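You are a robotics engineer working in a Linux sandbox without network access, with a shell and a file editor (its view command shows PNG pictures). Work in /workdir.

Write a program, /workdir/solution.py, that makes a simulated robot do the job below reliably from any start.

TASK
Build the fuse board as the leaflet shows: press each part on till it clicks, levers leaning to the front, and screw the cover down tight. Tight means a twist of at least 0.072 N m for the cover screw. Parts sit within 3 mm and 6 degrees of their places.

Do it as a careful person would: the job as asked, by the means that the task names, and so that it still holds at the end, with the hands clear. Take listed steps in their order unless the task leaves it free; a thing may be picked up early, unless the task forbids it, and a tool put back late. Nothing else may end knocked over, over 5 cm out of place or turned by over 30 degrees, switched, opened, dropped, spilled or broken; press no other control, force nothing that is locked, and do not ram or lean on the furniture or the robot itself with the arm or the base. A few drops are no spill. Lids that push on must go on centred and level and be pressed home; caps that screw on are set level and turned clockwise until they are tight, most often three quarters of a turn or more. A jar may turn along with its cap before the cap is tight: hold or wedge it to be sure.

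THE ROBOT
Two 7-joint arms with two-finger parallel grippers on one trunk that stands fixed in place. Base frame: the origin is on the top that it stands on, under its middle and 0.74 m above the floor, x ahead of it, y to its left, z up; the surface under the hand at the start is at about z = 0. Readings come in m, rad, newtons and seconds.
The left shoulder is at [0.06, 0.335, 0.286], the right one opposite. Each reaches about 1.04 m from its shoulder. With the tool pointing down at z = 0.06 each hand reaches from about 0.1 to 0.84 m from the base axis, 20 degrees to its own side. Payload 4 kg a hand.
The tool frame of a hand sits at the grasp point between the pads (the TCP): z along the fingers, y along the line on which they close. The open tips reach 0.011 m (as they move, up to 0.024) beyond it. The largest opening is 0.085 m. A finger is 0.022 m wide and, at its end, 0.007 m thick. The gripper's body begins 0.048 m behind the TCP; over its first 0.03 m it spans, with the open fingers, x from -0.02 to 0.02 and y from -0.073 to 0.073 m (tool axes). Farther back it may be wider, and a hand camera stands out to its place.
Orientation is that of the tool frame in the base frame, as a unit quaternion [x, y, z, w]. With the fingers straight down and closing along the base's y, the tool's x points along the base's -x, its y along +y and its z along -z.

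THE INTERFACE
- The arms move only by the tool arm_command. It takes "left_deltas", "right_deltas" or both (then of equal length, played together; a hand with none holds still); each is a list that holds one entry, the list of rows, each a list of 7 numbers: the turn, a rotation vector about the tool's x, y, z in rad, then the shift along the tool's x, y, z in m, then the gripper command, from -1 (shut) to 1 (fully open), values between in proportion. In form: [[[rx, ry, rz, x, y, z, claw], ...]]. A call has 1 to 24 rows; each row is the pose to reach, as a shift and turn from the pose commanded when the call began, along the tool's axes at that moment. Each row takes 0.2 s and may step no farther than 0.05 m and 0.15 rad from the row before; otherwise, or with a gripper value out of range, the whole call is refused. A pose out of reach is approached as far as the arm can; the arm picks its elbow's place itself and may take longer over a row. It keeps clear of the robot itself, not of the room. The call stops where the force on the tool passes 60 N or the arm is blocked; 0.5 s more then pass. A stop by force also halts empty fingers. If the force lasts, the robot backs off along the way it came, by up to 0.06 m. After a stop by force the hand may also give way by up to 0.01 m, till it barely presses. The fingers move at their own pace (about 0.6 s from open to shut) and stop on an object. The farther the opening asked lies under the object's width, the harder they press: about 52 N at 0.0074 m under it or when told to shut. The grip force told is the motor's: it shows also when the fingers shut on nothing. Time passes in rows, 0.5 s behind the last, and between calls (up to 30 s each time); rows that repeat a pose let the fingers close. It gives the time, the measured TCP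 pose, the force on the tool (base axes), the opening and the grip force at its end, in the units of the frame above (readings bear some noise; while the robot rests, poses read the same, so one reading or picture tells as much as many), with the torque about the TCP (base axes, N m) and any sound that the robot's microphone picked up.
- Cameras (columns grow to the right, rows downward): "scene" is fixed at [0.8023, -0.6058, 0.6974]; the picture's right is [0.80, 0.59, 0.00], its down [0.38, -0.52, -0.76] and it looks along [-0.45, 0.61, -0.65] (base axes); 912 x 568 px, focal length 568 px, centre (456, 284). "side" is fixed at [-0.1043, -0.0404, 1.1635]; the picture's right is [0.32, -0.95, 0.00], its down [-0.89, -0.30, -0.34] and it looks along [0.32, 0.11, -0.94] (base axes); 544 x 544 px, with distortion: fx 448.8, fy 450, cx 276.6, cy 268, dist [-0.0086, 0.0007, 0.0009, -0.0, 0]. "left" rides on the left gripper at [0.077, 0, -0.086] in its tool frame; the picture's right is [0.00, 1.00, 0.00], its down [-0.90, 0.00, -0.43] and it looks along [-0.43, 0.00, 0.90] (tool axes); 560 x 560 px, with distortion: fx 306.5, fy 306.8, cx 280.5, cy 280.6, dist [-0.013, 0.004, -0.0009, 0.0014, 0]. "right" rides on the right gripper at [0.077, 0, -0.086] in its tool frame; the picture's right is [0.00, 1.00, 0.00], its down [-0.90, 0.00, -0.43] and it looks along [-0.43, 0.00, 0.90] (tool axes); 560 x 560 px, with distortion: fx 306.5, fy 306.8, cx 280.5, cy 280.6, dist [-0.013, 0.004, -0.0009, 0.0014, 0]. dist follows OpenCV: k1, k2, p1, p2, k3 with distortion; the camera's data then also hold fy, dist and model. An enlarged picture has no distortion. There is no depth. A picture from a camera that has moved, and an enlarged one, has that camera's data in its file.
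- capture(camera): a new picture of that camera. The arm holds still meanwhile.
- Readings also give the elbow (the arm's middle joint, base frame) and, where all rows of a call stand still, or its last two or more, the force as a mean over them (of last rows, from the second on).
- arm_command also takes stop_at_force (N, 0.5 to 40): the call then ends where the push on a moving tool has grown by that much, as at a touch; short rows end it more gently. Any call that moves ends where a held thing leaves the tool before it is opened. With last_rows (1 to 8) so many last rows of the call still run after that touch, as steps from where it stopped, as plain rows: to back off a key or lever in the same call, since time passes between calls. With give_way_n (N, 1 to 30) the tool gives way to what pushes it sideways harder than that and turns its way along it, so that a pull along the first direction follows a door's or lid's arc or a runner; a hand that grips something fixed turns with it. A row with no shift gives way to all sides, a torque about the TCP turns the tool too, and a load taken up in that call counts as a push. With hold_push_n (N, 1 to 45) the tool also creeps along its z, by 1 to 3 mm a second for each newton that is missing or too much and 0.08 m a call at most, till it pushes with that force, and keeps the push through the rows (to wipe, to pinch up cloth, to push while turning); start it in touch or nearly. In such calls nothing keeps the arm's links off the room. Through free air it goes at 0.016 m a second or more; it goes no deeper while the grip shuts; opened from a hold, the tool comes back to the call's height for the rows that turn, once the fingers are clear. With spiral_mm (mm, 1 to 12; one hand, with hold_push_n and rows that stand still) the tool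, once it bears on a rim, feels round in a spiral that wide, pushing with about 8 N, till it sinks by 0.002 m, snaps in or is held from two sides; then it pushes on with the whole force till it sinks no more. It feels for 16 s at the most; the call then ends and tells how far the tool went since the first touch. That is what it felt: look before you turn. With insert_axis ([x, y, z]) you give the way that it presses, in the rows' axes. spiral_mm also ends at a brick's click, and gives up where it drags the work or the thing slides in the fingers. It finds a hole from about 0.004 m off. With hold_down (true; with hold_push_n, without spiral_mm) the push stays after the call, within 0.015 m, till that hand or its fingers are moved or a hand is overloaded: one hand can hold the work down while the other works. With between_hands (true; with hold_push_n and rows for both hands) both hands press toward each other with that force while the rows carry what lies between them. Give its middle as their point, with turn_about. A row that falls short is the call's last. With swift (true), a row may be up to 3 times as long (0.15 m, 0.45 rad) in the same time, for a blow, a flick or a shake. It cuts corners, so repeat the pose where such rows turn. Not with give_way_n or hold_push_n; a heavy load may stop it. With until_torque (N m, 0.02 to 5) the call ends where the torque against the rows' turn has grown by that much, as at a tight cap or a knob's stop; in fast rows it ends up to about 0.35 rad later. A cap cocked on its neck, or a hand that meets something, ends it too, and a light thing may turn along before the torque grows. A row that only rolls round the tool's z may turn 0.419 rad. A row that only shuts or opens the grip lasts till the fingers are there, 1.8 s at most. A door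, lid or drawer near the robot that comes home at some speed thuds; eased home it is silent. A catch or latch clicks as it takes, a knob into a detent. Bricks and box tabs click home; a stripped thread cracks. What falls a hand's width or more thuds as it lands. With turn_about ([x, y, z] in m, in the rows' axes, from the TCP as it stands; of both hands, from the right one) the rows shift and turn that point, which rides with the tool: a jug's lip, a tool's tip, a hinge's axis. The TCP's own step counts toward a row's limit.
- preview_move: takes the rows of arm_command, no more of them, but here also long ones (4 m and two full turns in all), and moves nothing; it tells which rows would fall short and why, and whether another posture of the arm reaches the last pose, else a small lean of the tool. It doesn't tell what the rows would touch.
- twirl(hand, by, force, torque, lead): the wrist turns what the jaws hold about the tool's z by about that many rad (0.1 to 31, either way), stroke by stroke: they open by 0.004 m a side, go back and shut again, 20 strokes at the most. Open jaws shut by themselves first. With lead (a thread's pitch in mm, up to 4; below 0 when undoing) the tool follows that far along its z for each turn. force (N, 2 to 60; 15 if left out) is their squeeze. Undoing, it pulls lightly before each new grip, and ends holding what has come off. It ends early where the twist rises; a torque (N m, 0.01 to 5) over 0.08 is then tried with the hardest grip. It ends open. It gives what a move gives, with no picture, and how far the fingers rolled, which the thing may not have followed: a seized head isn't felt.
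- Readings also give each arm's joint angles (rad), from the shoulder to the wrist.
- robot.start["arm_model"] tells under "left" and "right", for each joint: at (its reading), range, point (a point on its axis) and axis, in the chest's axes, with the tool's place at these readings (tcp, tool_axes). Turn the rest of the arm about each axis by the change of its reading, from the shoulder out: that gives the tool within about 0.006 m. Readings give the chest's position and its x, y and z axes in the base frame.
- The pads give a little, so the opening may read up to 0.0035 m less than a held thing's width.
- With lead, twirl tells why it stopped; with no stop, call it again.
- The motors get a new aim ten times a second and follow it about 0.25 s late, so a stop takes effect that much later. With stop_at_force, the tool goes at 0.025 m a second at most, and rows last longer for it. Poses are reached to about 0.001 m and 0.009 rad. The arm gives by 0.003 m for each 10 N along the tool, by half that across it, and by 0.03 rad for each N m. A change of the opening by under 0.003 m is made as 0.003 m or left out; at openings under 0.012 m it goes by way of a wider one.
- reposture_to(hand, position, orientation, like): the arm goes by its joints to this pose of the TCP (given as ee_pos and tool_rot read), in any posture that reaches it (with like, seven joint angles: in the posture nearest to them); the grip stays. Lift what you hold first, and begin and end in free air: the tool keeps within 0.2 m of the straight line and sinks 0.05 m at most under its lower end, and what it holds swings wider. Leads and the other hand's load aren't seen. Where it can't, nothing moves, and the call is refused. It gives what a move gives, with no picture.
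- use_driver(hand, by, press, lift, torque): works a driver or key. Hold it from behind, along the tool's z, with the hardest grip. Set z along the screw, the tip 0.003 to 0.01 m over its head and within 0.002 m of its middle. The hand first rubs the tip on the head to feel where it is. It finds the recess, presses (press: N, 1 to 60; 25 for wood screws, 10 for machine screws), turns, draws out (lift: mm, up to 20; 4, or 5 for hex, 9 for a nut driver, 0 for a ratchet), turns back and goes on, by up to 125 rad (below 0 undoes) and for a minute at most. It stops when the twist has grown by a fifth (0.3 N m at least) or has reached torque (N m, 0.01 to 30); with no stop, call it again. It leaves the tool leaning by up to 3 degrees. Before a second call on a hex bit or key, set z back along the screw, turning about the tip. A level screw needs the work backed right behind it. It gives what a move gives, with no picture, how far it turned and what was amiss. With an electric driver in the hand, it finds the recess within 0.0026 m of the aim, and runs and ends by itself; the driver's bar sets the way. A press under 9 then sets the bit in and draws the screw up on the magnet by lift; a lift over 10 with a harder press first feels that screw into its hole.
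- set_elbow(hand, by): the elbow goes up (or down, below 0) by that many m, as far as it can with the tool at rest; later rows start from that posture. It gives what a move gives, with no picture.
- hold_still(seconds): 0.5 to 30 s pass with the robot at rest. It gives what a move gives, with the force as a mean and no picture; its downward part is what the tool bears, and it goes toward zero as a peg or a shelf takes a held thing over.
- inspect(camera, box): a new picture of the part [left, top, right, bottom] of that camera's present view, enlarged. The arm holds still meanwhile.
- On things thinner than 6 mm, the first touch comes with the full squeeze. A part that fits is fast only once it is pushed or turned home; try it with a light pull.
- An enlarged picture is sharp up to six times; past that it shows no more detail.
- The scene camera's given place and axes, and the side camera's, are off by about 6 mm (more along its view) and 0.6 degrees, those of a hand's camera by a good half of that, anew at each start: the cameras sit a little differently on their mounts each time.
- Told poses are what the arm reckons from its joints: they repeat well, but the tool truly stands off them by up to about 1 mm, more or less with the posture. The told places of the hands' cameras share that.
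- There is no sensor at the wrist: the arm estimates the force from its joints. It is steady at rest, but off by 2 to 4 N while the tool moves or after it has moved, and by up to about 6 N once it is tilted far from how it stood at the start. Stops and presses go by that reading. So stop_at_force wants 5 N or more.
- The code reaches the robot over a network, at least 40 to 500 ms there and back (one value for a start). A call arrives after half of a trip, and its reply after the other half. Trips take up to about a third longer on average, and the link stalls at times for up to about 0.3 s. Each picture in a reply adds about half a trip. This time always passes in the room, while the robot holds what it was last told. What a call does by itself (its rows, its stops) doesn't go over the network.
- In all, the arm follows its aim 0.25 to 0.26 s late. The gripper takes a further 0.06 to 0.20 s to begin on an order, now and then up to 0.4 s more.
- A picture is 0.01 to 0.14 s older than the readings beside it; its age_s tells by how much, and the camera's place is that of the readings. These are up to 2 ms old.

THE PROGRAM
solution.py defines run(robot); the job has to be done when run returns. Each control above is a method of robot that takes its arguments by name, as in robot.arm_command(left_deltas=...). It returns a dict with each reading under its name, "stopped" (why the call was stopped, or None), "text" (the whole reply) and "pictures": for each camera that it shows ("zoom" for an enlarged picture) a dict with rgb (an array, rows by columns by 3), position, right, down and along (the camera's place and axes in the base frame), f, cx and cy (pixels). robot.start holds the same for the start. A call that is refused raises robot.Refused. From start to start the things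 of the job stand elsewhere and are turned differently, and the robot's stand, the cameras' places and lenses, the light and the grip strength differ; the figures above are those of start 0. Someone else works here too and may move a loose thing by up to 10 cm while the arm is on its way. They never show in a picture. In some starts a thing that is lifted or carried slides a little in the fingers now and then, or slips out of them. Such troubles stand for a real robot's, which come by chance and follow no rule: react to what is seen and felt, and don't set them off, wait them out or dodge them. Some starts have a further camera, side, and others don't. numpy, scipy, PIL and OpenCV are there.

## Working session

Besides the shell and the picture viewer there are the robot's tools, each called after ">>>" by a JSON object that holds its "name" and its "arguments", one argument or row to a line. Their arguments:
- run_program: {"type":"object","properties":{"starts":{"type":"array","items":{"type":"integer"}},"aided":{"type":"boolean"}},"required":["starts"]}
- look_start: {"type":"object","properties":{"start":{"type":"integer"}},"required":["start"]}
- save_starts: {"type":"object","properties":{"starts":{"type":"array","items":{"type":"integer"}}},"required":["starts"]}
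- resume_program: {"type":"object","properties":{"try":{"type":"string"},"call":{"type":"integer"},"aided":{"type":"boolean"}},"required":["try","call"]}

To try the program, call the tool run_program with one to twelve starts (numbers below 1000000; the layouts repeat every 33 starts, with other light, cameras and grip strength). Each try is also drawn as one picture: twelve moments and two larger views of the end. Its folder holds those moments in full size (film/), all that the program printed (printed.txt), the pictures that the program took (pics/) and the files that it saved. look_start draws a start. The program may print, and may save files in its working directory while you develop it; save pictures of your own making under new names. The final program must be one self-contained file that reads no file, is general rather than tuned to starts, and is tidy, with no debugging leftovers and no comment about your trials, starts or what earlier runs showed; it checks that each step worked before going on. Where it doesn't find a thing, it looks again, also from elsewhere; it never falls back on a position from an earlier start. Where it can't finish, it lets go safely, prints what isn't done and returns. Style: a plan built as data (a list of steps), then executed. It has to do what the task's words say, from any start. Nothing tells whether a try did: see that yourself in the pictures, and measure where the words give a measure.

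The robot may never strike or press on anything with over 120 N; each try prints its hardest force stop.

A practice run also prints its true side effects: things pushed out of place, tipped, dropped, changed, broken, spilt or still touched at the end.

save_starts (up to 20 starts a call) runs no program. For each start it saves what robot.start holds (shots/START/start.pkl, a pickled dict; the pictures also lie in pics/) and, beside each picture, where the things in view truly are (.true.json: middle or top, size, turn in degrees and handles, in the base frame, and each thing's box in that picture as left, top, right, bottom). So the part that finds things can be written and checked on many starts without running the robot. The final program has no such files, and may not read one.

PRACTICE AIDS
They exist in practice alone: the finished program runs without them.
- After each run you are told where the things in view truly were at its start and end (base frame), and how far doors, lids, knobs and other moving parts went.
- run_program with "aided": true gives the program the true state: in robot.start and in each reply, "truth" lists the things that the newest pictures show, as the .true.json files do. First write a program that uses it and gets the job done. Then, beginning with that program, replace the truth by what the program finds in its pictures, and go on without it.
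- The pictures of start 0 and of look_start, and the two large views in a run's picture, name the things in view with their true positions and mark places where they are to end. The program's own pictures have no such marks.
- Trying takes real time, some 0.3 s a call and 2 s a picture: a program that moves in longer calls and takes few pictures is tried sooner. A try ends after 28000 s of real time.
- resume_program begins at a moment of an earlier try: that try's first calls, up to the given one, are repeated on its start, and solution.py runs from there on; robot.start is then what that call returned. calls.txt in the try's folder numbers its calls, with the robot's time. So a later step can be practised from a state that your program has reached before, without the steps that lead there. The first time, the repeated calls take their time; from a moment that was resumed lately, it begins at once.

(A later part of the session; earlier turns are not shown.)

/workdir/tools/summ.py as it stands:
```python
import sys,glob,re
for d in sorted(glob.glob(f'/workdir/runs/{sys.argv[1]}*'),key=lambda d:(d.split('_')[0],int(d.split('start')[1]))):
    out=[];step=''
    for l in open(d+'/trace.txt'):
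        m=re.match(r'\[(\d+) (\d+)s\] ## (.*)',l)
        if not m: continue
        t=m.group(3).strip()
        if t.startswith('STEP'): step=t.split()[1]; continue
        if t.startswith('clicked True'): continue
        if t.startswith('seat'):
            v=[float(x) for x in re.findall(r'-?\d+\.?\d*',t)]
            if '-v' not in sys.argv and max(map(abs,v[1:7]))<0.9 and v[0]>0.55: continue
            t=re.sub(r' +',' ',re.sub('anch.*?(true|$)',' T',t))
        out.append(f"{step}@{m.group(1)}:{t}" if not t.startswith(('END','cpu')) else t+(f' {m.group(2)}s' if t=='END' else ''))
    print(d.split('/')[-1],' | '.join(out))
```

>>> {"name": "run_program", "arguments": {
  "starts": [201,204,205,206,209,310,311,312,313,314],
  "aided": true
}}

```text
start 201: the program ran to its end; ended at 1718 s after 1033 calls; force stops 0; side effects: none; picture: runs/052_start201/film.png
truly, at the start (base frame, m): fuse board cover middle [0.395, 0.533, 0.025], turned -98.0 degrees; blank module middle [0.304, 0.006, 0.036], turned -102.0 degrees; green breaker middle [0.224, -0.078, 0.041], turned -102.0 degrees; yellow breaker middle [0.243, -0.276, 0.041], turned -64.0 degrees; grey breaker middle [0.138, -0.168, 0.041], turned -63.0 degrees; blue breaker middle [0.156, 0.034, 0.041], turned -82.0 degrees; purple breaker middle [0.252, -0.166, 0.041], turned -69.0 degrees; earth leakage trip middle [0.5, -0.293, 0.018], turned -133.0 degrees; surge module middle [0.363, -0.221, 0.037], turned -85.0 degrees; main isolator middle [0.476, -0.136, 0.018], turned 134.0 degrees; busbar middle [0.158, 0.389, 0.01], turned -84.0 degrees; green terminal bar middle [0.417, -0.01, 0.008], turned -62.0 degrees; blue terminal bar middle [0.114, 0.178, 0.008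], turned -103.0 degrees; leaflet middle [0.649, 0.211, 0.133], turned -88.0 degrees; green screwdriver middle [0.502, 0.194, 0.015], turned -92.0 degrees
truly, at the end (base frame, m): fuse board cover middle [0.315, 0.185, 0.065], turned -90.0 degrees; blank module middle [0.306, 0.275, 0.045], turned -90.0 degrees; green breaker middle [0.306, 0.257, 0.05], turned -90.0 degrees; yellow breaker middle [0.306, 0.239, 0.05], turned -90.0 degrees; grey breaker middle [0.305, 0.221, 0.05], turned -90.0 degrees; blue breaker middle [0.306, 0.203, 0.05], turned -90.0 degrees; purple breaker middle [0.306, 0.185, 0.05], turned -90.0 degrees; earth leakage trip middle [0.305, 0.158, 0.05], turned -90.0 degrees; surge module middle [0.306, 0.13, 0.046], turned -90.0 degrees; main isolator middle [0.305, 0.104, 0.05], turned -90.0 degrees; busbar middle [0.263, 0.212, 0.061], turned -90.0 degrees; green terminal bar middle [0.381, 0.243, 0.043], turned 90.0 degrees; blue terminal bar middle [0.381, 0.127, 0.043], turned 91.0 degrees; cover screw middle [0.316, 0.062, 0.07], turned 154.0 degrees

start 204: the program ran to its end; ended at 2149 s after 1215 calls; force stops 0; side effects: none; picture: runs/052_start204/film.png
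truly, at the start (base frame, m): fuse board cover middle [0.383, 0.41, 0.025], turned -89.0 degrees; blank module middle [0.335, -0.156, 0.036], turned -97.0 degrees; green breaker middle [0.219, -0.17, 0.041], turned -86.0 degrees; yellow breaker middle [0.184, -0.35, 0.041], turned -87.0 degrees; grey breaker middle [0.248, -0.28, 0.041], turned -115.0 degrees; blue breaker middle [0.146, -0.063, 0.041], turned -92.0 degrees; purple breaker middle [0.234, -0.21, 0.041], turned -93.0 degrees; earth leakage trip middle [0.48, -0.271, 0.018], turned -49.0 degrees; surge module middle [0.367, -0.268, 0.037], turned -99.0 degrees; main isolator middle [0.12, 0.011, 0.018], turned 137.0 degrees; busbar middle [0.215, 0.445, 0.01], turned 122.0 degrees; green terminal bar middle [0.091, -0.233, 0.008], turned 139.0 degrees; blue terminal bar middle [0.368, -0.415, 0.008], turned -60.0 degrees; leaflet middle [0.649, 0.038, 0.133], turned -89.0 degrees; green screwdriver middle [0.507, 0.106, 0.015], turned -95.0 degrees
truly, at the end (base frame, m): fuse board cover middle [0.316, 0.084, 0.065], turned -90.0 degrees; blank module middle [0.305, 0.175, 0.045], turned -90.0 degrees; green breaker middle [0.305, 0.157, 0.05], turned -90.0 degrees; yellow breaker middle [0.305, 0.139, 0.05], turned -90.0 degrees; grey breaker middle [0.306, 0.121, 0.05], turned -90.0 degrees; blue breaker middle [0.306, 0.103, 0.05], turned -90.0 degrees; purple breaker middle [0.306, 0.085, 0.05], turned -90.0 degrees; earth leakage trip middle [0.305, 0.058, 0.05], turned -90.0 degrees; surge module middle [0.306, 0.031, 0.046], turned -90.0 degrees; main isolator middle [0.306, 0.004, 0.05], turned -90.0 degrees; busbar middle [0.263, 0.112, 0.061], turned -90.0 degrees; green terminal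 bar middle [0.381, 0.143, 0.043], turned 90.0 degrees; blue terminal bar middle [0.381, 0.027, 0.043], turned 90.0 degrees; cover screw middle [0.315, -0.038, 0.069], turned -159.0 degrees

start 205: the program ran to its end; ended at 2025 s after 1053 calls; force stops 0; side effects: none; picture: runs/052_start205/film.png
truly, at the start (base frame, m): fuse board cover middle [0.405, 0.391, 0.025], turned -87.0 degrees; blank module middle [0.311, -0.21, 0.036], turned -95.0 degrees; green breaker middle [0.211, -0.167, 0.041], turned -96.0 degrees; yellow breaker middle [0.218, -0.368, 0.041], turned -112.0 degrees; grey breaker middle [0.333, -0.336, 0.041], turned -82.0 degrees; blue breaker middle [0.359, -0.123, 0.041], turned -60.0 degrees; purple breaker middle [0.25, -0.272, 0.041], turned -88.0 degrees; earth leakage trip middle [0.088, -0.168, 0.018], turned -7.0 degrees; surge module middle [0.464, -0.321, 0.037], turned -104.0 degrees; main isolator middle [0.466, -0.212, 0.018], turned 153.0 degrees; busbar middle [0.137, 0.513, 0.01], turned 64.0 degrees; green terminal bar middle [0.358, -0.274, 0.008], turned 9.0 degrees; blue terminal bar middle [0.479, -0.113, 0.008], turned -178.0 degrees; cover screw middle [0.226, 0.342, 0.016], turned -90.0 degrees; cover screw middle [0.226, 0.298, 0.016], turned -90.0 degrees; leaflet middle [0.631, 0.147, 0.133], turned -90.0 degrees
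truly, at the end (base frame, m): fuse board cover middle [0.315, 0.085, 0.065], turned -90.0 degrees; blank module middle [0.306, 0.175, 0.045], turned -90.0 degrees; green breaker middle [0.306, 0.157, 0.05], turned -90.0 degrees; yellow breaker middle [0.306, 0.139, 0.05], turned -90.0 degrees; grey breaker middle [0.306, 0.121, 0.05], turned -90.0 degrees; blue breaker middle [0.306, 0.103, 0.05], turned -90.0 degrees; purple breaker middle [0.305, 0.085, 0.05], turned -90.0 degrees; earth leakage trip middle [0.305, 0.058, 0.05], turned -90.0 degrees; surge module middle [0.306, 0.031, 0.046], turned -90.0 degrees; main isolator middle [0.305, 0.004, 0.05], turned -90.0 degrees; green terminal bar middle [0.381, 0.143, 0.043], turned 90.0 degrees; cover screw middle [0.316, -0.038, 0.069], turned 129.0 degrees; cover screw middle [0.315, 0.208, 0.069], turned -122.0 degrees

start 206: the program ran to its end; ended at 2098 s after 1155 calls; force stops 0; side effects: none; picture: runs/052_start206/film.png
truly, at the start (base frame, m): fuse board cover middle [0.395, 0.4, 0.025], turned -89.0 degrees; blank module middle [0.391, -0.177, 0.036], turned -89.0 degrees; green breaker middle [0.365, -0.098, 0.041], turned -87.0 degrees; yellow breaker middle [0.233, -0.327, 0.041], turned -88.0 degrees; grey breaker middle [0.232, -0.177, 0.041], turned -111.0 degrees; blue breaker middle [0.117, -0.038, 0.041], turned -101.0 degrees; purple breaker middle [0.237, -0.233, 0.041], turned -94.0 degrees; earth leakage trip middle [0.368, -0.278, 0.041], turned -83.0 degrees; surge module middle [0.367, -0.33, 0.037], turned -98.0 degrees; main isolator middle [0.12, -0.174, 0.018], turned 53.0 degrees; busbar middle [0.215, 0.459, 0.01], turned 9.0 degrees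; green terminal bar middle [0.49, -0.314, 0.008], turned 157.0 degrees; blue terminal bar middle [0.474, -0.227, 0.008], turned -9.0 degrees; cover screw middle [0.225, 0.342, 0.016], turned -90.0 degrees; leaflet middle [0.625, 0.086, 0.133], turned -91.0 degrees; green screwdriver middle [0.468, 0.107, 0.015], turned -85.0 degrees
truly, at the end (base frame, m): fuse board cover middle [0.316, 0.085, 0.065], turned -90.0 degrees; blank module middle [0.306, 0.175, 0.045], turned -90.0 degrees; green breaker middle [0.306, 0.157, 0.05], turned -90.0 degrees; yellow breaker middle [0.305, 0.139, 0.05], turned -90.0 degrees; grey breaker middle [0.306, 0.121, 0.05], turned -90.0 degrees; blue breaker middle [0.305, 0.103, 0.05], turned -90.0 degrees; purple breaker middle [0.306, 0.085, 0.05], turned -90.0 degrees; earth leakage trip middle [0.305, 0.058, 0.05], turned -90.0 degrees; surge module middle [0.306, 0.031, 0.046], turned -90.0 degrees; main isolator middle [0.306, 0.004, 0.05], turned -90.0 degrees; busbar middle [0.263, 0.112, 0.061], turned -90.0 degrees; green terminal bar middle [0.381, 0.143, 0.043], turned 90.0 degrees; blue terminal bar middle [0.381, 0.027, 0.043], turned 90.0 degrees; cover screw middle [0.316, -0.038, 0.069], turned 65.0 degrees

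start 209: the program ran to its end; ended at 1949 s after 1189 calls; force stops 0; side effects: none; picture: runs/052_start209/film.png
truly, at the start (base frame, m): fuse board cover middle [0.385, 0.494, 0.025], turned -79.0 degrees; blank module middle [0.379, -0.094, 0.036], turned -90.0 degrees; green breaker middle [0.217, 0.018, 0.041], turned -92.0 degrees; yellow breaker middle [0.135, -0.24, 0.041], turned -82.0 degrees; grey breaker middle [0.339, -0.195, 0.041], turned -68.0 degrees; blue breaker middle [0.366, -0.005, 0.041], turned -99.0 degrees; purple breaker middle [0.164, -0.067, 0.041], turned -62.0 degrees; earth leakage trip middle [0.091, 0.119, 0.018], turned 65.0 degrees; surge module middle [0.394, -0.271, 0.037], turned -110.0 degrees; main isolator middle [0.559, -0.226, 0.018], turned -44.0 degrees; busbar middle [0.138, 0.503, 0.01], turned -115.0 degrees; green terminal bar middle [0.54, -0.142, 0.008], turned 3.0 degrees; blue terminal bar middle [0.5, -0.064, 0.008], turned 24.0 degrees; cover screw middle [0.225, 0.442, 0.016], turned -90.0 degrees; cover screw middle [0.225, 0.398, 0.016], turned -90.0 degrees; leaflet middle [0.629, 0.198, 0.133], turned -90.0 degrees
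truly, at the end (base frame, m): fuse board cover middle [0.316, 0.184, 0.065], turned -90.0 degrees; blank module middle [0.306, 0.275, 0.045], turned -90.0 degrees; green breaker middle [0.306, 0.257, 0.05], turned -90.0 degrees; yellow breaker middle [0.306, 0.239, 0.05], turned -90.0 degrees; grey breaker middle [0.305, 0.221, 0.05], turned -90.0 degrees; blue breaker middle [0.305, 0.203, 0.05], turned -90.0 degrees; purple breaker middle [0.306, 0.185, 0.05], turned -90.0 degrees; earth leakage trip middle [0.305, 0.159, 0.05], turned -90.0 degrees; surge module middle [0.306, 0.131, 0.046], turned -90.0 degrees; main isolator middle [0.305, 0.105, 0.05], turned -90.0 degrees; busbar middle [0.263, 0.212, 0.061], turned -90.0 degrees; green terminal bar middle [0.381, 0.243, 0.043], turned 90.0 degrees; blue terminal bar middle [0.381, 0.127, 0.043], turned -90.0 degrees; cover screw middle [0.315, 0.062, 0.069], turned 101.0 degrees; cover screw middle [0.315, 0.308, 0.069], turned -121.0 degrees

start 310: the program ran to its end; ended at 2056 s after 1107 calls; force stops 0; side effects: none; picture: runs/052_start310/film.png
truly, at the start (base frame, m): fuse board cover middle [0.315, 0.588, 0.025], turned -92.0 degrees; blank module middle [0.269, -0.048, 0.036], turned -81.0 degrees; green breaker middle [0.163, -0.026, 0.041], turned -87.0 degrees; yellow breaker middle [0.104, -0.176, 0.041], turned -93.0 degrees; grey breaker middle [0.079, -0.078, 0.041], turned -66.0 degrees; blue breaker middle [0.152, 0.02, 0.041], turned -89.0 degrees; purple breaker middle [0.266, 0.041, 0.041], turned -94.0 degrees; earth leakage trip middle [0.33, -0.117, 0.041], turned -104.0 degrees; surge module middle [0.309, -0.182, 0.037], turned -90.0 degrees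; main isolator middle [0.44, 0.026, 0.018], turned 103.0 degrees; busbar middle [-0.005, 0.65, 0.01], turned 90.0 degrees; green terminal bar middle [0.389, -0.295, 0.008], turned 84.0 degrees; blue terminal bar middle [0.505, -0.093, 0.008], turned -164.0 degrees; leaflet middle [0.578, 0.344, 0.133], turned -91.0 degrees; green screwdriver middle [0.427, 0.22, 0.015], turned -98.0 degrees
truly, at the end (base frame, m): fuse board cover middle [0.266, 0.235, 0.065], turned -90.0 degrees; blank module middle [0.256, 0.325, 0.045], turned -90.0 degrees; green breaker middle [0.255, 0.307, 0.05], turned -90.0 degrees; yellow breaker middle [0.256, 0.289, 0.05], turned -90.0 degrees; grey breaker middle [0.256, 0.271, 0.05], turned -90.0 degrees; blue breaker middle [0.255, 0.253, 0.05], turned -90.0 degrees; purple breaker middle [0.256, 0.235, 0.05], turned -90.0 degrees; earth leakage trip middle [0.255, 0.209, 0.05], turned -90.0 degrees; surge module middle [0.255, 0.181, 0.046], turned -90.0 degrees; main isolator middle [0.255, 0.154, 0.05], turned -90.0 degrees; busbar middle [0.213, 0.262, 0.061], turned -90.0 degrees; green terminal bar middle [0.331, 0.293, 0.043], turned 90.0 degrees; blue terminal bar middle [0.331, 0.177, 0.043], turned -90.0 degrees; cover screw middle [0.265, 0.112, 0.069], turned 133.0 degrees

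start 311: the program ran to its end; ended at 1871 s after 1112 calls; force stops 0; side effects: none; picture: runs/052_start311/film.png
truly, at the start (base frame, m): fuse board cover middle [0.453, 0.533, 0.025], turned 9.0 degrees; blank module middle [0.398, -0.117, 0.036], turned -103.0 degrees; green breaker middle [0.231, -0.087, 0.041], turned -85.0 degrees; yellow breaker middle [0.203, -0.28, 0.041], turned -78.0 degrees; grey breaker middle [0.107, -0.058, 0.041], turned -116.0 degrees; blue breaker middle [0.273, -0.045, 0.041], turned -97.0 degrees; purple breaker middle [0.333, -0.171, 0.041], turned -78.0 degrees; earth leakage trip middle [0.399, -0.018, 0.018], turned -43.0 degrees; surge module middle [0.359, -0.23, 0.037], turned -73.0 degrees; main isolator middle [0.122, -0.189, 0.018], turned 61.0 degrees; busbar middle [0.131, 0.547, 0.01], turned 83.0 degrees; green terminal bar middle [0.487, -0.059, 0.008], turned 97.0 degrees; blue terminal bar middle [0.52, -0.175, 0.008], turned -153.0 degrees; leaflet middle [0.629, 0.185, 0.133], turned -90.0 degrees; green screwdriver middle [0.488, 0.154, 0.015], turned -85.0 degrees
truly, at the end (base frame, m): fuse board cover middle [0.316, 0.186, 0.065], turned -90.0 degrees; blank module middle [0.306, 0.275, 0.045], turned -90.0 degrees; green breaker middle [0.306, 0.257, 0.05], turned -90.0 degrees; yellow breaker middle [0.306, 0.239, 0.05], turned -90.0 degrees; grey breaker middle [0.305, 0.221, 0.05], turned -90.0 degrees; blue breaker middle [0.306, 0.203, 0.05], turned -90.0 degrees; purple breaker middle [0.305, 0.185, 0.05], turned -90.0 degrees; earth leakage trip middle [0.305, 0.159, 0.05], turned -90.0 degrees; surge module middle [0.306, 0.131, 0.046], turned -90.0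 degrees; main isolator middle [0.306, 0.104, 0.05], turned -91.0 degrees; busbar middle [0.263, 0.212, 0.061], turned -90.0 degrees; green terminal bar middle [0.381, 0.243, 0.043], turned -90.0 degrees; blue terminal bar middle [0.381, 0.127, 0.043], turned -90.0 degrees; cover screw middle [0.315, 0.062, 0.069], turned -169.0 degrees

start 312: the program ran to its end; ended at 1864 s after 1152 calls; force stops 0; side effects: none; picture: runs/052_start312/film.png
truly, at the start (base frame, m): fuse board cover middle [0.396, 0.535, 0.025], turned -91.0 degrees; blank module middle [0.361, -0.108, 0.036], turned -111.0 degrees; green breaker middle [0.352, -0.031, 0.041], turned -100.0 degrees; yellow breaker middle [0.256, -0.247, 0.041], turned -97.0 degrees; grey breaker middle [0.231, -0.07, 0.041], turned -100.0 degrees; blue breaker middle [0.144, 0.02, 0.041], turned -53.0 degrees; purple breaker middle [0.241, -0.171, 0.041], turned -111.0 degrees; earth leakage trip middle [0.048, -0.155, 0.018], turned -80.0 degrees; surge module middle [0.356, -0.227, 0.037], turned -90.0 degrees; main isolator middle [0.594, -0.196, 0.018], turned 174.0 degrees; busbar middle [0.214, 0.589, 0.01], turned -4.0 degrees; green terminal bar middle [0.472, -0.302, 0.008], turned -8.0 degrees; blue terminal bar middle [0.487, -0.095, 0.008], turned 122.0 degrees; cover screw middle [0.225, 0.442, 0.016], turned -90.0 degrees; cover screw middle [0.225, 0.398, 0.016], turned -90.0 degrees; green screwdriver middle [0.477, 0.215, 0.015], turned -92.0 degrees
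truly, at the end (base frame, m): fuse board cover middle [0.316, 0.185, 0.065], turned -90.0 degrees; blank module middle [0.305, 0.275, 0.045], turned -90.0 degrees; green breaker middle [0.305, 0.257, 0.05], turned -90.0 degrees; yellow breaker middle [0.305, 0.239, 0.05], turned -90.0 degrees; grey breaker middle [0.306, 0.221, 0.05], turned -90.0 degrees; blue breaker middle [0.306, 0.203, 0.05], turned -90.0 degrees; purple breaker middle [0.306, 0.185, 0.05], turned -90.0 degrees; earth leakage trip middle [0.305, 0.158, 0.05], turned -90.0 degrees; surge module middle [0.306, 0.131, 0.046], turned -90.0 degrees; main isolator middle [0.305, 0.104, 0.05], turned -90.0 degrees; busbar middle [0.263, 0.212, 0.061], turned -90.0 degrees; blue terminal bar middle [0.381, 0.127, 0.043], turned -90.0 degrees; cover screw middle [0.315, 0.062, 0.069], turned 97.0 degrees

start 313: the program ran to its end; ended at 1968 s after 1132 calls; force stops 0; side effects: none; picture: runs/052_start313/film.png
truly, at the start (base frame, m): fuse board cover middle [0.902, -0.116, 0.025], turned 180.0 degrees; blank module middle [0.285, 0.055, 0.036], turned -179.0 degrees; green breaker middle [0.328, 0.1, 0.041], turned -173.0 degrees; yellow breaker middle [0.126, 0.016, 0.041], turned -178.0 degrees; grey breaker middle [0.183, 0.038, 0.041], turned 154.0 degrees; blue breaker middle [0.38, 0.045, 0.041], turned -178.0 degrees; purple breaker middle [0.242, 0.093, 0.041], turned -175.0 degrees; earth leakage trip middle [0.426, 0.04, 0.041], turned 1.0 degrees; surge module middle [0.154, -0.097, 0.037], turned -172.0 degrees; main isolator middle [0.437, 0.216, 0.018], turned -11.0 degrees; busbar middle [0.972, 0.027, 0.01], turned -1.0 degrees; green terminal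 bar middle [0.376, -0.132, 0.008], turned 6.0 degrees; blue terminal bar middle [0.237, -0.147, 0.008], turned 72.0 degrees; cover screw middle [0.842, 0.074, 0.016], turned -180.0 degrees; cover screw middle [0.798, 0.074, 0.016], turned -180.0 degrees; leaflet middle [0.572, -0.343, 0.133], turned 179.0 degrees
truly, at the end (base frame, m): fuse board cover middle [0.585, -0.016, 0.065], turned 180.0 degrees; blank module middle [0.675, -0.005, 0.045], turned 180.0 degrees; green breaker middle [0.657, -0.006, 0.05], turned 180.0 degrees; yellow breaker middle [0.639, -0.005, 0.05], turned 180.0 degrees; grey breaker middle [0.621, -0.005, 0.05], turned -180.0 degrees; blue breaker middle [0.603, -0.005, 0.05], turned 180.0 degrees; purple breaker middle [0.585, -0.005, 0.05], turned -180.0 degrees; earth leakage trip middle [0.558, -0.005, 0.05], turned -180.0 degrees; surge module middle [0.531, -0.006, 0.046], turned 180.0 degrees; main isolator middle [0.504, -0.006, 0.05], turned -180.0 degrees; busbar middle [0.612, 0.037, 0.061], turned 180.0 degrees; green terminal bar middle [0.643, -0.081, 0.043], turned 0.0 degrees; blue terminal bar middle [0.527, -0.082, 0.043], turned 0.0 degrees; cover screw middle [0.708, -0.016, 0.069], turned 123.0 degrees; cover screw middle [0.462, -0.016, 0.069], turned -40.0 degrees

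start 314: the program ran to its end; ended at 2357 s after 1173 calls; force stops 0; side effects: none; picture: runs/052_start314/film.png
truly, at the start (base frame, m): fuse board cover middle [0.327, 0.481, 0.025], turned -90.0 degrees; blank module middle [0.246, -0.158, 0.036], turned -80.0 degrees; green breaker middle [0.302, -0.056, 0.041], turned -121.0 degrees; yellow breaker middle [0.185, -0.284, 0.041], turned -114.0 degrees; grey breaker middle [0.217, -0.223, 0.041], turned -104.0 degrees; blue breaker middle [0.106, 0.0, 0.041], turned -61.0 degrees; purple breaker middle [0.137, -0.079, 0.041], turned -92.0 degrees; earth leakage trip middle [0.034, -0.103, 0.018], turned 147.0 degrees; surge module middle [0.377, -0.285, 0.037], turned -86.0 degrees; main isolator middle [0.233, -0.39, 0.018], turned -32.0 degrees; busbar middle [-0.051, 0.405, 0.01], turned -7.0 degrees; green terminal bar middle [0.426, -0.189, 0.008], turned 172.0 degrees; blue terminal bar middle [0.563, -0.229, 0.008], turned 157.0 degrees; leaflet middle [0.588, 0.078, 0.133], turned -97.0 degrees; green screwdriver middle [0.417, 0.109, 0.015], turned -93.0 degrees
truly, at the end (base frame, m): fuse board cover middle [0.266, 0.135, 0.065], turned -90.0 degrees; blank module middle [0.255, 0.225, 0.045], turned -90.0 degrees; green breaker middle [0.256, 0.207, 0.05], turned -90.0 degrees; yellow breaker middle [0.255, 0.189, 0.05], turned -90.0 degrees; grey breaker middle [0.256, 0.171, 0.05], turned -90.0 degrees; blue breaker middle [0.256, 0.153, 0.05], turned -90.0 degrees; purple breaker middle [0.256, 0.135, 0.05], turned -90.0 degrees; earth leakage trip middle [0.255, 0.109, 0.05], turned -90.0 degrees; surge module middle [0.256, 0.081, 0.046], turned -90.0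 degrees; main isolator middle [0.255, 0.054, 0.05], turned -90.0 degrees; busbar middle [0.213, 0.162, 0.061], turned -90.0 degrees; green terminal bar middle [0.331, 0.193, 0.043], turned 90.0 degrees; blue terminal bar middle [0.331, 0.077, 0.043], turned -90.0 degrees; cover screw middle [0.265, 0.012, 0.069], turned -80.0 degrees
```

```bash
cd /workdir; python tools/summ.py 052
```

```text
052_start201 12@536:no route for the left arm | 13@613:touched -0.9 | 13@617:seat [0. 0. 0.] [0. 0. 0.] true [-0.1 -0.7 0. ] | 16@848:wound 74 max 0.38 | 16@849:tight at 0.28 N m | 17@1007:wound 73 max 0.32 | 17@1008:tight at 0.32 N m | END 1718s | cpu 215 wall 2604 mem 369
052_start204 1@56:no way to take the green bar is found | 4@244:the surge module wasn't lifted: stopped in row 5 (left hand): the held thing left the tool; the commanded pose is now the measured one | 4@284:the surge module is not as it was | 13@787:touched -0.9 | 13@791:seat [0. 0. 0.] [0. 0. 0.] true [ 0.8 -0.2 0. ] | 16@1006:wound 75 max 0.38 | 16@1007:tight at 0.28 N m | 17@1187:wound 76 max 0.55 | 17@1188:tight at 0.50 N m | END 2149s | cpu 248 wall 3084 mem 369
052_start205 13@620:touched -0.8 | 13@624:seat [0. 0. 0.] [0. 0. 0.] true [-0.1 -0.9 0. ] | 16@850:wound 74 max 0.36 | 16@851:tight at 0.27 N m | 17@1027:wound 74 max 0.31 | 17@1028:tight at 0.26 N m | END 2024s | cpu 215 wall 2878 mem 371
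052_start206 1@51:the green bar is not as it was | 1@55:the green bar is not as it was | 4@240:the surge module wasn't lifted: stopped in row 5 (right hand): the held thing left the tool; the commanded pose is now the measured one | 10@520:the green breaker wasn't lifted: stopped in row 5 (right hand): the held thing left the tool; the commanded pose is now the measured one | 13@677:touched -0.1 | 13@681:seat [0. 0. 0.] [0. 0. 0.] true [-0.1 0.6 0. ] | 16@882:the screwdriver has slid off the left screw | 16@952:wound 24 max 0.62 | 16@953:tight at 0.52 N m | 17@1125:wound 76 max 0.39 | 17@1126:tight at 0.30 N m | END 2098s | cpu 270 wall 3046 mem 369
052_start209 3@180:the isolator wasn't lifted: stopped in row 5 (right hand): the held thing left the tool; the commanded pose is now the measured one | 4@261:the surge module wasn't lifted: stopped in row 5 (right hand): the held thing left the tool; the commanded pose is now the measured one | 13@762:touched -0.2 | 13@766:seat [0. 0. 0.] [0. 0. 0.] true [0.1 1.6 0. ] | 16@991:wound 75 max 0.56 | 16@992:tight at 0.51 N m | 17@1163:wound 75 max 0.58 | 17@1164:tight at 0.49 N m | END 1949s | cpu 231 wall 2803 mem 369
052_start310 13@675:touched -0.7 | 13@679:seat [0. 0. 0.] [0. 0. 0.] true [ 0.8 -0.8 0. ] | 16@915:wound 75 max 0.40 | 16@916:tight at 0.32 N m | 17@1080:wound 74 max 0.36 | 17@1081:tight at 0.28 N m | END 2056s | cpu 202 wall 2878 mem 370
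052_start311 3@156:the isolator is not as it was | 13@673:touched -0.3 | 13@677:seat [0. 0. 0.] [0. 0. 0.] true [-0.7 0.4 0. ] | 16@914:wound 76 max 0.70 | 16@915:tight at 0.58 N m | 17@1084:wound 76 max 0.38 | 17@1085:tight at 0.30 N m | END 1871s | cpu 206 wall 2650 mem 369
052_start312 1@54:the green bar is not as it was | 1@58:the green bar is not as it was | 9@513:the yellow breaker wasn't lifted: stopped in row 5 (right hand): the held thing left the tool; the commanded pose is now the measured one | 13@712:touched 0.4 | 13@717:seat [0. 0. 0.] [0. 0. 0.] true [-0.1 0.7 0. ] | 16@958:wound 73 max 0.40 | 16@959:tight at 0.40 N m | 17@1124:wound 75 max 0.42 | 17@1125:tight at 0.31 N m | END 1864s | cpu 235 wall 2807 mem 368
052_start313 13@644:touched -1.7 | 13@650:seat [0. 0. 0.] [0. 0. 0.] true [-0.1 1.2 0. ] | 16@894:wound 83 max 0.50 | 16@895:tight at 0.38 N m | 17@1094:wound 83 max 0.53 | 17@1095:tight at 0.45 N m | 18@1101:the screwdriver has slid too far to be handed over | END 1968s | cpu 180 wall 2830 mem 369
052_start314 4@230:the surge module met something 13 mm above its place | 13@733:touched -0.6 | 13@737:seat [0. 0. 0.] [0. 0. 0.] true [0.3 0.8 0. ] | 16@980:wound 77 max 0.70 | 16@981:tight at 0.54 N m | 17@1145:wound 75 max 0.55 | 17@1146:tight at 0.38 N m | END 2357s | cpu 221 wall 3232 mem 369
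```

```bash
cd /workdir; cat tools/tr.sh; W=190 tools/tr.sh 052_start206 44 62 | grep -v "mv [0-9]* "; echo; W=190 tools/tr.sh 052_start312 46 64 | grep -v "mv [0-9]* "; echo;  W=190 tools/tr.sh 052_start204 48 75 | grep -v "mv [0-9]* "
```

```text
#!/bin/bash
# tr.sh RUN from to : trace lines for calls from..to
awk -v a=$2 -v b=$3 '{s=$1; gsub(/\[/,"",s); if (s+0>=a && s+0<=b) print}' /workdir/runs/$1/trace.txt | sed -e 's/stopped in row \([0-9]*\).*changed by as much.*/STOP\1/' -e "s/{'stop_at_force': np.float64(\([0-9.]*\))}/saf\1/" -e "s/{'stop_at_force': \([0-9.]*\)}/saf\1/" -e 's/  */ /g' -e 's/\[ /[/g' | cut -c1-${W:-170}
[47 122s] look left 13
[47 122s] find 0.5s leaflet:0.67@[604.8 81.7 132.5]
[47 122s] find 1.5s cover:0.63@[395.4 401.3 25. ]
[47 122s] find 19.9s screwdriver:0.66@[468.7 107.4 11.5] isolator:0.53@[119.7 -175.1 17.8] earth leakage trip:0.65@[368.9 -279.4 41. ] purple breaker:0.64@[237. -234.5 41. ] blue breaker:0.6
[47 122s] ## STEP 1 press on the green bar
[50 156s] approach 0.2s ('right', 25, 0.0, 0)
[51 156s] look right 14
[51 156s] find 0.3s green bar:0.69@[481.5 -375.4 8. ]
[51 156s] ## the green bar is not as it was
[54 161s] approach 0.1s ('right', 25, 0.0, 0)
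[55 161s] look right 15
[55 161s] find 0.3s green bar:0.51@[478.3 -402.2 8. ]
[55 161s] ## the green bar is not as it was
[58 165s] approach 0.1s ('right', 25, 0.0, 0)
[59 165s] look right 16
[59 165s] find 0.3s green bar:0.64@[478.2 -402.2 8. ]

[46 117s] r reposture_to 0 [622.5 -448.3 535.4] F [-1.8 -2. -0.1] op 85.3 g 0.0 q [-0.2 0.2 -0. 1. -0. 1.3 0. ]
[49 122s] look left 13
[49 122s] find 0.6s leaflet:0.73@[610.8 271.3 132.5]
[49 122s] find 1.6s cover:0.70@[396.6 534. 25. ]
[49 122s] find 20.0s screwdriver:0.50@[477.4 215.6 11.5] isolator:0.70@[592. -197.3 17.8] earth leakage trip:0.65@[46.5 -155.6 17.8] purple breaker:0.63@[240.3 -171.9 41. ] blue breaker:0.63
[49 122s] ## STEP 1 press on the green bar
[53 158s] approach 0.3s ('right', 25, 0.0, 0)
[54 158s] look right 14
[54 158s] find 0.3s green bar:0.57@[464.8 -245.7 12.3]
[54 158s] ## the green bar is not as it was
[57 163s] approach 0.5s ('right', 16, 1.0, 0)
[58 163s] look right 15
[58 163s] find 0.3s green bar:0.74@[458.6 -234. 8. ]
[58 163s] ## the green bar is not as it was
[61 167s] approach 0.2s ('right', 25, 0.0, 0)
[62 167s] look right 16
[62 167s] find 0.3s green bar:0.69@[458.6 -233.7 8. ]

[49 130s] look left 13
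[49 130s] find 0.6s leaflet:0.73@[628.6 38.7 132.5]
[49 130s] find 1.8s cover:0.64@[383.7 411.7 25. ]
[49 130s] find 20.0s screwdriver:0.47@[507.4 107.6 11.5] isolator:0.61@[120.2 9.9 17.8] earth leakage trip:0.73@[481.1 -272.8 17.8] purple breaker:0.64@[234.4 -211.7 41. ] blue breaker:0.60@
[49 130s] ## STEP 1 press on the green bar
[49 130s] approach 0.2s None
[53 168s] look left 14
[53 168s] find 0.3s green bar:0.70@[91.5 -233.3 8. ]
[56 174s] look left 15
[56 174s] find 0.6s green bar:0.66@[91.8 -233.3 8. ]
[56 174s] ## no way to take the green bar is found
[61 190s] approach 1.5s ('left', 25, 0.16, 20)
[62 190s] look left 16
[62 190s] find 0.3s green bar:0.78@[90.5 -233.2 8. ]
[67 199s] look left 17
[67 199s] in hand 0.0s green bar support 0.77 [-0.3 -0.1 0.5] [-0. -0.4 0.2]
[74 214s] look left 18
[74 214s] in hand 0.1s green bar support 0.78 [-0.3 -0. 0.6] [0. -0.6 0.1]
[75 214s] look right 19
```

```bash
cd /workdir; cat src/g_planner.py
```

```text
# ---------------------------------------------------------------- planning

HOVER = 0.06                        # how far above a grip the hand arrives and leaves
STANDOFF = 0.075                    # the same, along the tool, where two hands meet
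SNUG, ROOMY = 1.0 * MM, 18 * MM
SETBACK = 1.0                       # what it costs to go again where things went wrong
DETOUR = 2.5                        # what it costs to change the grip on the way
SLACK = 7                           # mm by which the fingers open to let go in a tight place
MEETING_ROOM = np.array([[0.28, -0.2, 0.16], [0.5, 0.2, 0.36]])


@dataclass
class Berth:
    """Where a thing is to go."""
    poses: list                     # any of these will do
    way: np.ndarray                 # the offsets from it by which the thing comes, from the top down
    lean: float                     # how far the tool may lean there
    roll: float = 0.0               # how far the thing has to be turned there; one that isn't turned is let go
    spares: list = ()               # poses to fall back on where the thing doesn't sit in the hand quite as planned

    def path(self, at, grip):
        """The tool's poses as it brings the thing to one of the berth's."""
        rolled = [at @ turn(-Z * angle) @ grip.pose for angle in np.arange(0.25, self.roll + 0.25, 0.25)]
        return np.array([*through([pose(offset) @ at @ grip.pose for offset in (*self.way, np.zeros(3))]), *rolled])


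@dataclass
class Meeting:
    pose: np.ndarray                # of the thing, in the air
    grip: Grip                      # of the hand that takes it


def through(corners, step=0.012):
    return np.concatenate([corners[:1], *(line(A, B, step) for A, B in itertools.pairwise(corners))])


def from_above(tool):
    """Whether the fingers point down enough, and shut level enough, to work on the bench."""
    return tool[2, 2] < -0.4 and abs(tool[2, 1]) < 0.4


def resting_grip(thing, grip):
    """Whether a thing in a grip can be set down in one of the ways in which it usually lies."""
    return any(from_above(rest @ grip.pose) for rest in thing.rests)


def descent(tool):
    return through([raised(tool, HOVER), tool])


def advance(tool):
    return through([tool @ shift(z=-STANDOFF), tool])


def sweep(chain, knots):
    """The tool's poses, half a row apart, as the joints go evenly from knot to knot and pause at each."""
    poses, shares = [], np.linspace(0, 1, 60)
    for a, b in itertools.pairwise(knots):
        dense = chain.tool(a + shares[:, None] * (b - a))
        shifts = np.linalg.norm(np.diff(dense[:, :3, 3], axis=0), axis=1) / ROW_SHIFT
        turns = np.linalg.norm(np.diff(dense[:, :3, :3], axis=0), axis=(1, 2)) / math.sqrt(2) / ROW_TURN
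        progress = np.cumsum([0, *np.maximum(shifts, turns) + 1e-9])
        even = np.interp(np.linspace(0, progress[-1], 2 * math.ceil(progress[-1]) + 1)[1:], progress, shares)
        poses += list(chain.tool(a + np.append(even, [1, 1])[:, None] * (b - a)))
    return np.array(poses)


def straight(corners):
    """The same along straight lines."""
    poses = []
    for A, B in itertools.pairwise(corners):
        count = 2 * len(line(A, B, ROW_SHIFT, ROW_TURN))
        poses += [between(A, B, min(1, (i + 1) / count)) for i in range(count + 2)]
    return np.array(poses)


class Planner:
    """Knows what stands where, and finds grips, places and routes that touch nothing."""

    def __init__(self, arms, box, things, fixtures):
        self.arms, self.box, self.things, self.fixtures = arms, box, things, fixtures
        self.floor = 0.0            # the hands stay above it
        self.bench = None           # the sides of an area that is known to be bench
        self.random = np.random.default_rng(0)

    def other(self, arm):
        return self.arms[1 - self.arms.index(arm)]

    def bodies(self, *without):
        return self.fixtures + [(thing.bulk or thing.shape, thing.pose) for thing in self.things
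                                if thing.pose is not None and thing not in without and not (thing.nest and thing.nest[0] in without)]

    def room(self, shape, poses, bodies, limit):
        return np.minimum(shape.clearance(poses, bodies, limit), shape.lowest(poses) - self.floor)

    @staticmethod
    def links_clear(arm, postures, bodies, room):
        """Whether the links keep clear of the bodies, and the hand and wrist of their own arm."""
        foot, (upper, frames), fore, wrist = arm.links(postures)
        gaps = [shape.clearance(at, bodies, room) for shape, at in ((upper, frames), fore, wrist)] + [wrist[0].lowest(wrist[1])]
        for shape, at in (wrist, (gripper_shape(60), arm.chain.tool(postures))):
            gaps += [shape.clearance(at, [foot], room), shape.clearance(np.linalg.inv(frames) @ at, [(upper, np.eye(4))], room)]
        return np.min(gaps) >= room

    def stance(self, arm, path, bodies, easy=False):
        """Postures in which the arm can go along a short path, or None. Easy ones are well away from the joints' ends."""
        postures, costs = (values[0] for values in arm.chain.postures(path[:1]))
        for k in np.argsort(costs)[:1 if easy else 5]:
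            if np.isfinite(costs[k]) and (along := arm.chain.follow(arm.chain.settle(postures[k], path[0]), path)) is not None:
                if arm.chain.room(along).min() > 0.3 * easy and self.links_clear(arm, along[[0, -1]], bodies, 20 * MM):
                    return along
        return None

    def reaches(self, arm, path, *without, busy=(), easy=False):
        """Whether an arm can go along a short path, with the other one parked or where it is busy."""
        other = self.other(arm)
        busy = busy or other.links(other.parked, PADDING)
        return gripper_shape(60).clearance(path[[0, -1]], busy, ROOMY).min() > 10 * MM \
            and self.stance(arm, path, self.bodies(*without) + busy, easy) is not None

    @staticmethod
    def ranked(arm, tools, costs):
        """The reachable ones of many tool poses as (cost, index), the easiest first."""
        if not len(tools):
            return []
        costs = costs + arm.chain.postures(tools)[1].min(1) + 2.5 * (1 + tools[:, 2, 2])
        for T, cost in arm.shunned:
            costs[(np.abs(tools - T)[:, :2, 3].max(1) < 0.03) & (np.abs(tools - T)[:, :3, :3].max((1, 2)) < 0.3)] += cost
        return [(costs[k], k) for k in np.argsort(costs) if np.isfinite(costs[k])]

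    # ------------------------------------------------------------ taking and setting down

    def fits(self, arm, thing, at, grip):
        """What it costs, for want of room or of strength, to take or leave a thing at a pose; infinite where it can't be done."""
        tool, bodies = at @ grip.pose, self.bodies(thing)
        wide, shut, path = gripper_shape(grip.ready), gripper_shape(grip.width), descent(tool)
        if min(shut.lowest(tool), wide.lowest(tool), wide.clearance(path, [(thing.shape, at)], 2 * SNUG).min()) < SNUG:
            return math.inf
        room = min(wide.clearance(path, bodies, ROOMY).min(), shut.clearance(tool[None], bodies, ROOMY).min())
        if room < 2.5 * SNUG or not self.reaches(arm, path, thing):
            return math.inf
        return 0.6 * (1 - room / ROOMY) ** 2 + arm.chain.burden(tool, thing.mass)

    def everyway(self, thing):
        """All (arm, grip, cost) that there are for a thing."""
        return [(arm, grip, grip.cost) for arm in self.arms for grip in thing.grips]

    def holds(self, thing, at, choices):
        """Those of the (arm, grip, cost) that can take a thing at a pose, about the best first."""
        queue = []
        for arm in self.arms:
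            own = [(grip, cost) for who, grip, cost in choices if who is arm and from_above(at @ grip.pose)]
            tools = at @ np.array([grip.pose for grip, _ in own]).reshape(-1, 4, 4)
            queue += [(cost, id(arm), k, False, arm, own[k][0]) for cost, k in self.ranked(arm, tools, [cost for _, cost in own])]
        while queue:
            queue.sort()
            cost, *order, checked, arm, grip = queue.pop(0)
            if checked:
                yield arm, grip, cost
            elif np.isfinite(extra := self.fits(arm, thing, at, grip)):
                queue.append((cost + extra, *order, True, arm, grip))

    def docking(self, arm, thing, grip, berth):
        """The cost of bringing a thing in a grip to its berth, and the pose it then has; None where it can't be done."""
        targets = np.array([T for T in berth.poses if (T @ grip.pose)[2, 2] < -math.cos(berth.lean)]).reshape(-1, 4, 4)
        bodies = self.bodies(thing)
        for cost, k in self.ranked(arm, targets @ grip.pose, 0.0):
            tool, path = targets[k] @ grip.pose, berth.path(targets[k], grip)
            if self.room(gripper_shape(grip.width), path, bodies, SNUG).min() < SNUG:
                continue
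            if not berth.roll and self.room(gripper_shape(grip.width + SLACK), descent(tool), bodies, SNUG).min() < SNUG:
                continue
            if self.reaches(arm, path, thing, easy=berth.roll > 0):
                return cost + 5 * (1 + tool[2, 2]), targets[k]
        return None

    def finishers(self, thing, berth):
        """All (arm, grip, cost) with which a thing can go to its berth."""
        return [(arm, grip, grip.cost + found[0]) for arm in self.arms for grip in thing.grips
                if (found := self.docking(arm, thing, grip, berth))]

    def spots(self, thing, rest):
        """Free poses on the bench, as an array."""
        near = self.bodies(thing) + [arm.links(arm.q)[0] for arm in self.arms]
        places = grid(*(np.arange(low, high, 0.035) for low, high in BENCH.T), [0])
        places = places[(places[:, :2] @ self.bench[:, :2].T + self.bench[:, 2]).max(1) < 0]
        places = places[np.min([shape.distance(apply(inv(T), places + 0.01 * Z)) for shape, T in near], axis=0) > 0.04]
        poses = np.array([pose(place) @ spun @ rest for place in places for spun in ROUND[::2]]).reshape(-1, 4, 4)
        corners = grid(*zip(thing.shape.low, thing.shape.high)) @ poses[:, :2, :3].transpose(0, 2, 1) + poses[:, None, :2, 3]
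        return poses[(corners @ self.bench[:, :2].T + self.bench[:, 2]).max((1, 2)) < 0]

    def stopover(self, arm, thing, grip, takers, reserved=()):
        """A free pose on the bench, outside reserved room, at which an arm can leave a thing for one of the takers; or None."""
        poses, costs, bodies = [], [], [*self.bodies(thing), *reserved]
        for rest in thing.rests:
            able = sorted((t for t in takers if from_above(rest @ t[1].pose)), key=lambda t: t[2] + 2.5 * (rest @ t[1].pose)[2, 2])
            if able and from_above(rest @ grip.pose):
                poses += list(spots := self.spots(thing, rest))
                costs += list(np.min([who.chain.postures(spots @ theirs.pose)[1].min(1) + cost for taker in self.arms
                                      for who, theirs, cost in [t for t in able if t[0] is taker][:2]], axis=0))
        poses = np.array(poses).reshape(-1, 4, 4)
        costs = np.add(costs, 1.5 * np.linalg.norm(poses[:, :2, 3] - thing.pose[:2, 3], axis=1))
        free = (poses[k] for _, k in self.ranked(arm, poses @ grip.pose, costs)
                if thing.shape.clearance(poses[k:k + 1], bodies, 0.025)[0] >= 0.025)
        return next((at for at in itertools.islice(free, 150)
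                     if self.fits(arm, thing, at, grip) < 0.1 and next(self.holds(thing, at, takers), None)), None)

    def clearings(self, arm):
        """Poses of the tool, just above the bench, with room all round for what it holds; first the place that it came from."""
        thing, hand, bodies = arm.load, gripper_shape(FULL_OPENING), self.bodies(arm.load)
        tips = gripper_shape(arm.grip.width)
        places = self.spots(thing, UPRIGHT)
        if thing.seen:
            origin = apply(thing.seen.pose, thing.shape.middle) * (1, 1, 0)
            if np.linalg.norm(thing.middle[:2] - origin[:2]) < 0.03:
                yield raised(arm.pose, 3 * MM - tips.lowest(arm.pose))
            places = np.concatenate([places, pose(origin) @ np.array([turn(Z * yaw_of(thing.seen.pose)) @ spun for spun in ROUND[::6]])])
        tools = raised(places @ turn(X * math.pi), tips.high[2] + 3 * MM)
        ranks = self.ranked(arm, tools, 3 * np.linalg.norm(tools[:, :2, 3] - arm.pose[:2, 3], axis=1))
        for margin, (_, k) in itertools.product((0.04, 0.008), ranks):
            load = tools[k] @ inv(arm.grip.pose)
            load = raised(load, -thing.shape.lowest(load))
            if min(2 * hand.clearance(tools[k:k + 1], bodies, margin)[0], thing.shape.clearance(load[None], bodies, margin)[0]) >= margin:
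                if self.reaches(arm, descent(tools[k]), thing):
                    yield tools[k]

    def passers(self, thing, finishers):
        """All (arm, grip, cost) with which a thing can be set down for one of the finishers; failing those, handed to one."""
        rests = [rest for rest in thing.rests if any(from_above(rest @ grip.pose) for _, grip, _ in finishers)]
        return [hold for hold in self.everyway(thing) if any(from_above(rest @ hold[1].pose) for rest in rests)] \
            or [(arm, grip, cost) for arm, grip, cost in self.everyway(thing)
                if any(who is not arm and self.compatible(grip, theirs, 4 * SNUG) for who, theirs, _ in finishers)]

    @staticmethod
    def compatible(one, two, room):
        """Whether each of two hands can come to its grip on a thing, and leave it, while the other one holds."""
        gaps = (gripper_shape(moving.ready).clearance(advance(moving.pose), [(gripper_shape(still.width), still.pose)], room)
                for moving, still in ((one, two), (two, one)))
        return all(along.min() >= room for along in gaps)

    def meeting(self, giver, thing, grip, takers):
        """How the other arm can take a thing over in the air in one of the takers' grips; or None."""
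        taker, hand = self.other(giver), gripper_shape(grip.ready)
        options = [(theirs, cost) for who, theirs, cost in sorted(takers, key=lambda t: t[2])
                   if who is taker and self.compatible(grip, theirs, 4 * SNUG)][:4]
        if not options:
            return None
        count, bodies = 1500, self.bodies(thing)
        poses = np.tile(np.eye(4), (count, 1, 1))
        poses[:, :3, :3], poses[:, :3, 3] = Rotation.random(count, self.random).as_matrix(), self.random.uniform(*MEETING_ROOM, (count, 3))
        poses = poses @ pose(-thing.shape.middle)
        poses = poses[(poses @ grip.pose)[:, 2, 2] < -0.1]
        costs = giver.chain.postures(poses @ grip.pose)[1].min(1) + 2.5 * (poses @ grip.pose)[:, 2, 2] + 3 * poses[:, 2, 3]
        costs += self.box.shape.beyond(apply(inv(self.box.pose), poses[:, :3, 3] * (1, 1, 0))) < 0.04
        ranks = sorted((cost, k, i) for i, (theirs, own) in enumerate(options)
                       for cost, k in self.ranked(taker, poses @ theirs.pose, costs + own))
        for _, k, i in ranks[:60]:
            theirs = options[i][0]
            leaving, coming = advance(poses[k] @ grip.pose)[::-1], advance(poses[k] @ theirs.pose)
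            if min(self.room(shape, at, bodies, 0.04).min() for shape, at in
                   ((hand, leaving), (gripper_shape(theirs.ready), coming), (thing.shape, poses[k:k + 1]))) < 0.04:
                continue
            if (along := self.stance(giver, leaving, bodies + [(gripper_shape(theirs.width), coming[-1])])) is not None:
                if self.stance(taker, coming, bodies + giver.links(along[0], PADDING) + [(hand, leaving[0])]) is not None:
                    return Meeting(poses[k], theirs)
        return None

    def first_holds(self, thing, finishers):
        """Arms and grips to take a thing with, the best first: those that can finish, or pass it on to one that can."""
        direct = list(itertools.islice(self.holds(thing, thing.pose, finishers), 4))
        every = (self.holds(thing, thing.pose, [(arm, grip, grip.cost + DETOUR) for grip in thing.grips]) for arm in self.arms)
        hopeless = []
        for arm, grip, cost in heapq.merge(*(itertools.islice(holds, 6) for holds in every), key=lambda hold: hold[2]):
            while direct and direct[0][2] < cost + DETOUR / 2:
                yield direct.pop(0)[:2]
            if self.meeting(arm, thing, grip, finishers) or self.stopover(arm, thing, grip, finishers) is not None:
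                yield arm, grip
            else:
                hopeless.append((arm, grip))
        yield from [hold[:2] for hold in direct] + hopeless

    def blockers(self, thing):
        """Loose parts that keep the hands from a thing, alone or with a second one; each with the room that a hand needs there."""
        parts = [other for other in self.things if other.loose and other.part and other is not thing and other.pose is not None]
        near = sorted(parts, key=lambda other: np.linalg.norm(other.middle - thing.middle) - other.shape.radius)[:4]
        for gone in (*itertools.combinations(near, 1), *itertools.permutations(near, 2)):
            without = Planner(self.arms, self.box, [kept for kept in self.things if kept not in gone], self.fixtures)
            for _, grip, _ in itertools.islice(without.holds(thing, thing.pose, self.everyway(thing)), 1):
                yield gone[0], [(gripper_shape(FULL_OPENING), thing.pose @ grip.pose)]

    # ------------------------------------------------------------ routes

    def route(self, arm, goal, then=()):
        """Rows that take the tool to goal in a posture from which it can go on along then; or None."""
        chain, hand = arm.chain, gripper_shape(round(max(arm.opening, arm.claw)))
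        moving = [(hand, np.eye(4))] + ([(arm.load.shape, inv(arm.grip.pose))] if arm.load else [])
        bodies = self.bodies(arm.load) + self.other(arm).bodies(PADDING)
        postures, costs = (values[0] for values in chain.postures(goal[None]))
        order = np.argsort(costs + 0.04 * ((postures - arm.q) ** 2).sum(1))
        ends = (chain.settle(postures[k], goal) for k in order if np.isfinite(costs[k]))
        ends = list(itertools.islice((end for end in ends if chain.follow(end, np.array([goal, *then])) is not None), 3))

        def above(T, level):
            """The pose, if any, straight above T at which all that moves is as high as level."""
            short = level - min(shape.lowest(T @ at) for shape, at in moving)
            return [raised(T, short)] if short > 0.01 else []

        def lifted(q, level, aside=(0, 0)):
            for T in above(chain.tool(q), level):
                along = chain.follow(q, line(chain.tool(q), shift(*aside) @ T, 0.04))
                yield q - 0.3 * np.eye(7)[1] * chain.signs if along is None else along[-1]

        def candidates():
            for level in (0.0, 0.13, 0.2, 0.3, 0.44):
                yield straight([arm.pose, *above(arm.pose, level), *above(goal, level), goal])
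                for end in ends:
                    yield sweep(chain, [arm.q, *lifted(arm.q, level), *lifted(end, level), end])
            for end in ends * 20:
                first, last = (lifted(q, self.random.uniform(0.1, 0.35), self.random.normal(0, 0.06, 2)) for q in (arm.q, end))
                detour = [(arm.q + end + arm.parked) / 3 + self.random.normal(0, 0.4, 7)][:self.random.integers(2)]
                yield sweep(chain, [arm.q, *first, *detour, *last, end])

        def crowding(path):
            """A cost for passing close to things; infinite where it is too close."""
            rooms = np.min([self.room(shape, path @ at, bodies, ROOMY) for shape, at in moving], axis=0)
            wanted = np.minimum(*(min(room, 4 * MM) - 2 * MM + 0.2 * np.linalg.norm((path - T)[:, :3] * (0.05, 0.05, 0.05, 1), axis=(1, 2))
                                  for T, room in ((arm.pose, rooms[0]), (goal, max(rooms[-1], 0)))))
            if np.any(rooms < np.minimum(wanted, wanted / 2).clip(max=6 * MM)):
                return math.inf
            return 3 * (np.minimum(wanted, ROOMY) - rooms).max().clip(0) / ROOMY

        best, least = None, math.inf
        for tried, path in enumerate(candidates()):
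            if least < costs.min() + 0.5 + 0.05 * tried:
                break
            cost = 0.003 * len(path) + crowding(path)
            if cost < least and (along := chain.follow(arm.q, np.array([*path, *then]))) is not None:
                if (cost := cost + chain.strain(along[len(path) - 1])) < least and self.links_clear(arm, along[1::2], bodies, 8 * MM):
                    best, least = path[1::2], cost
        return best
```

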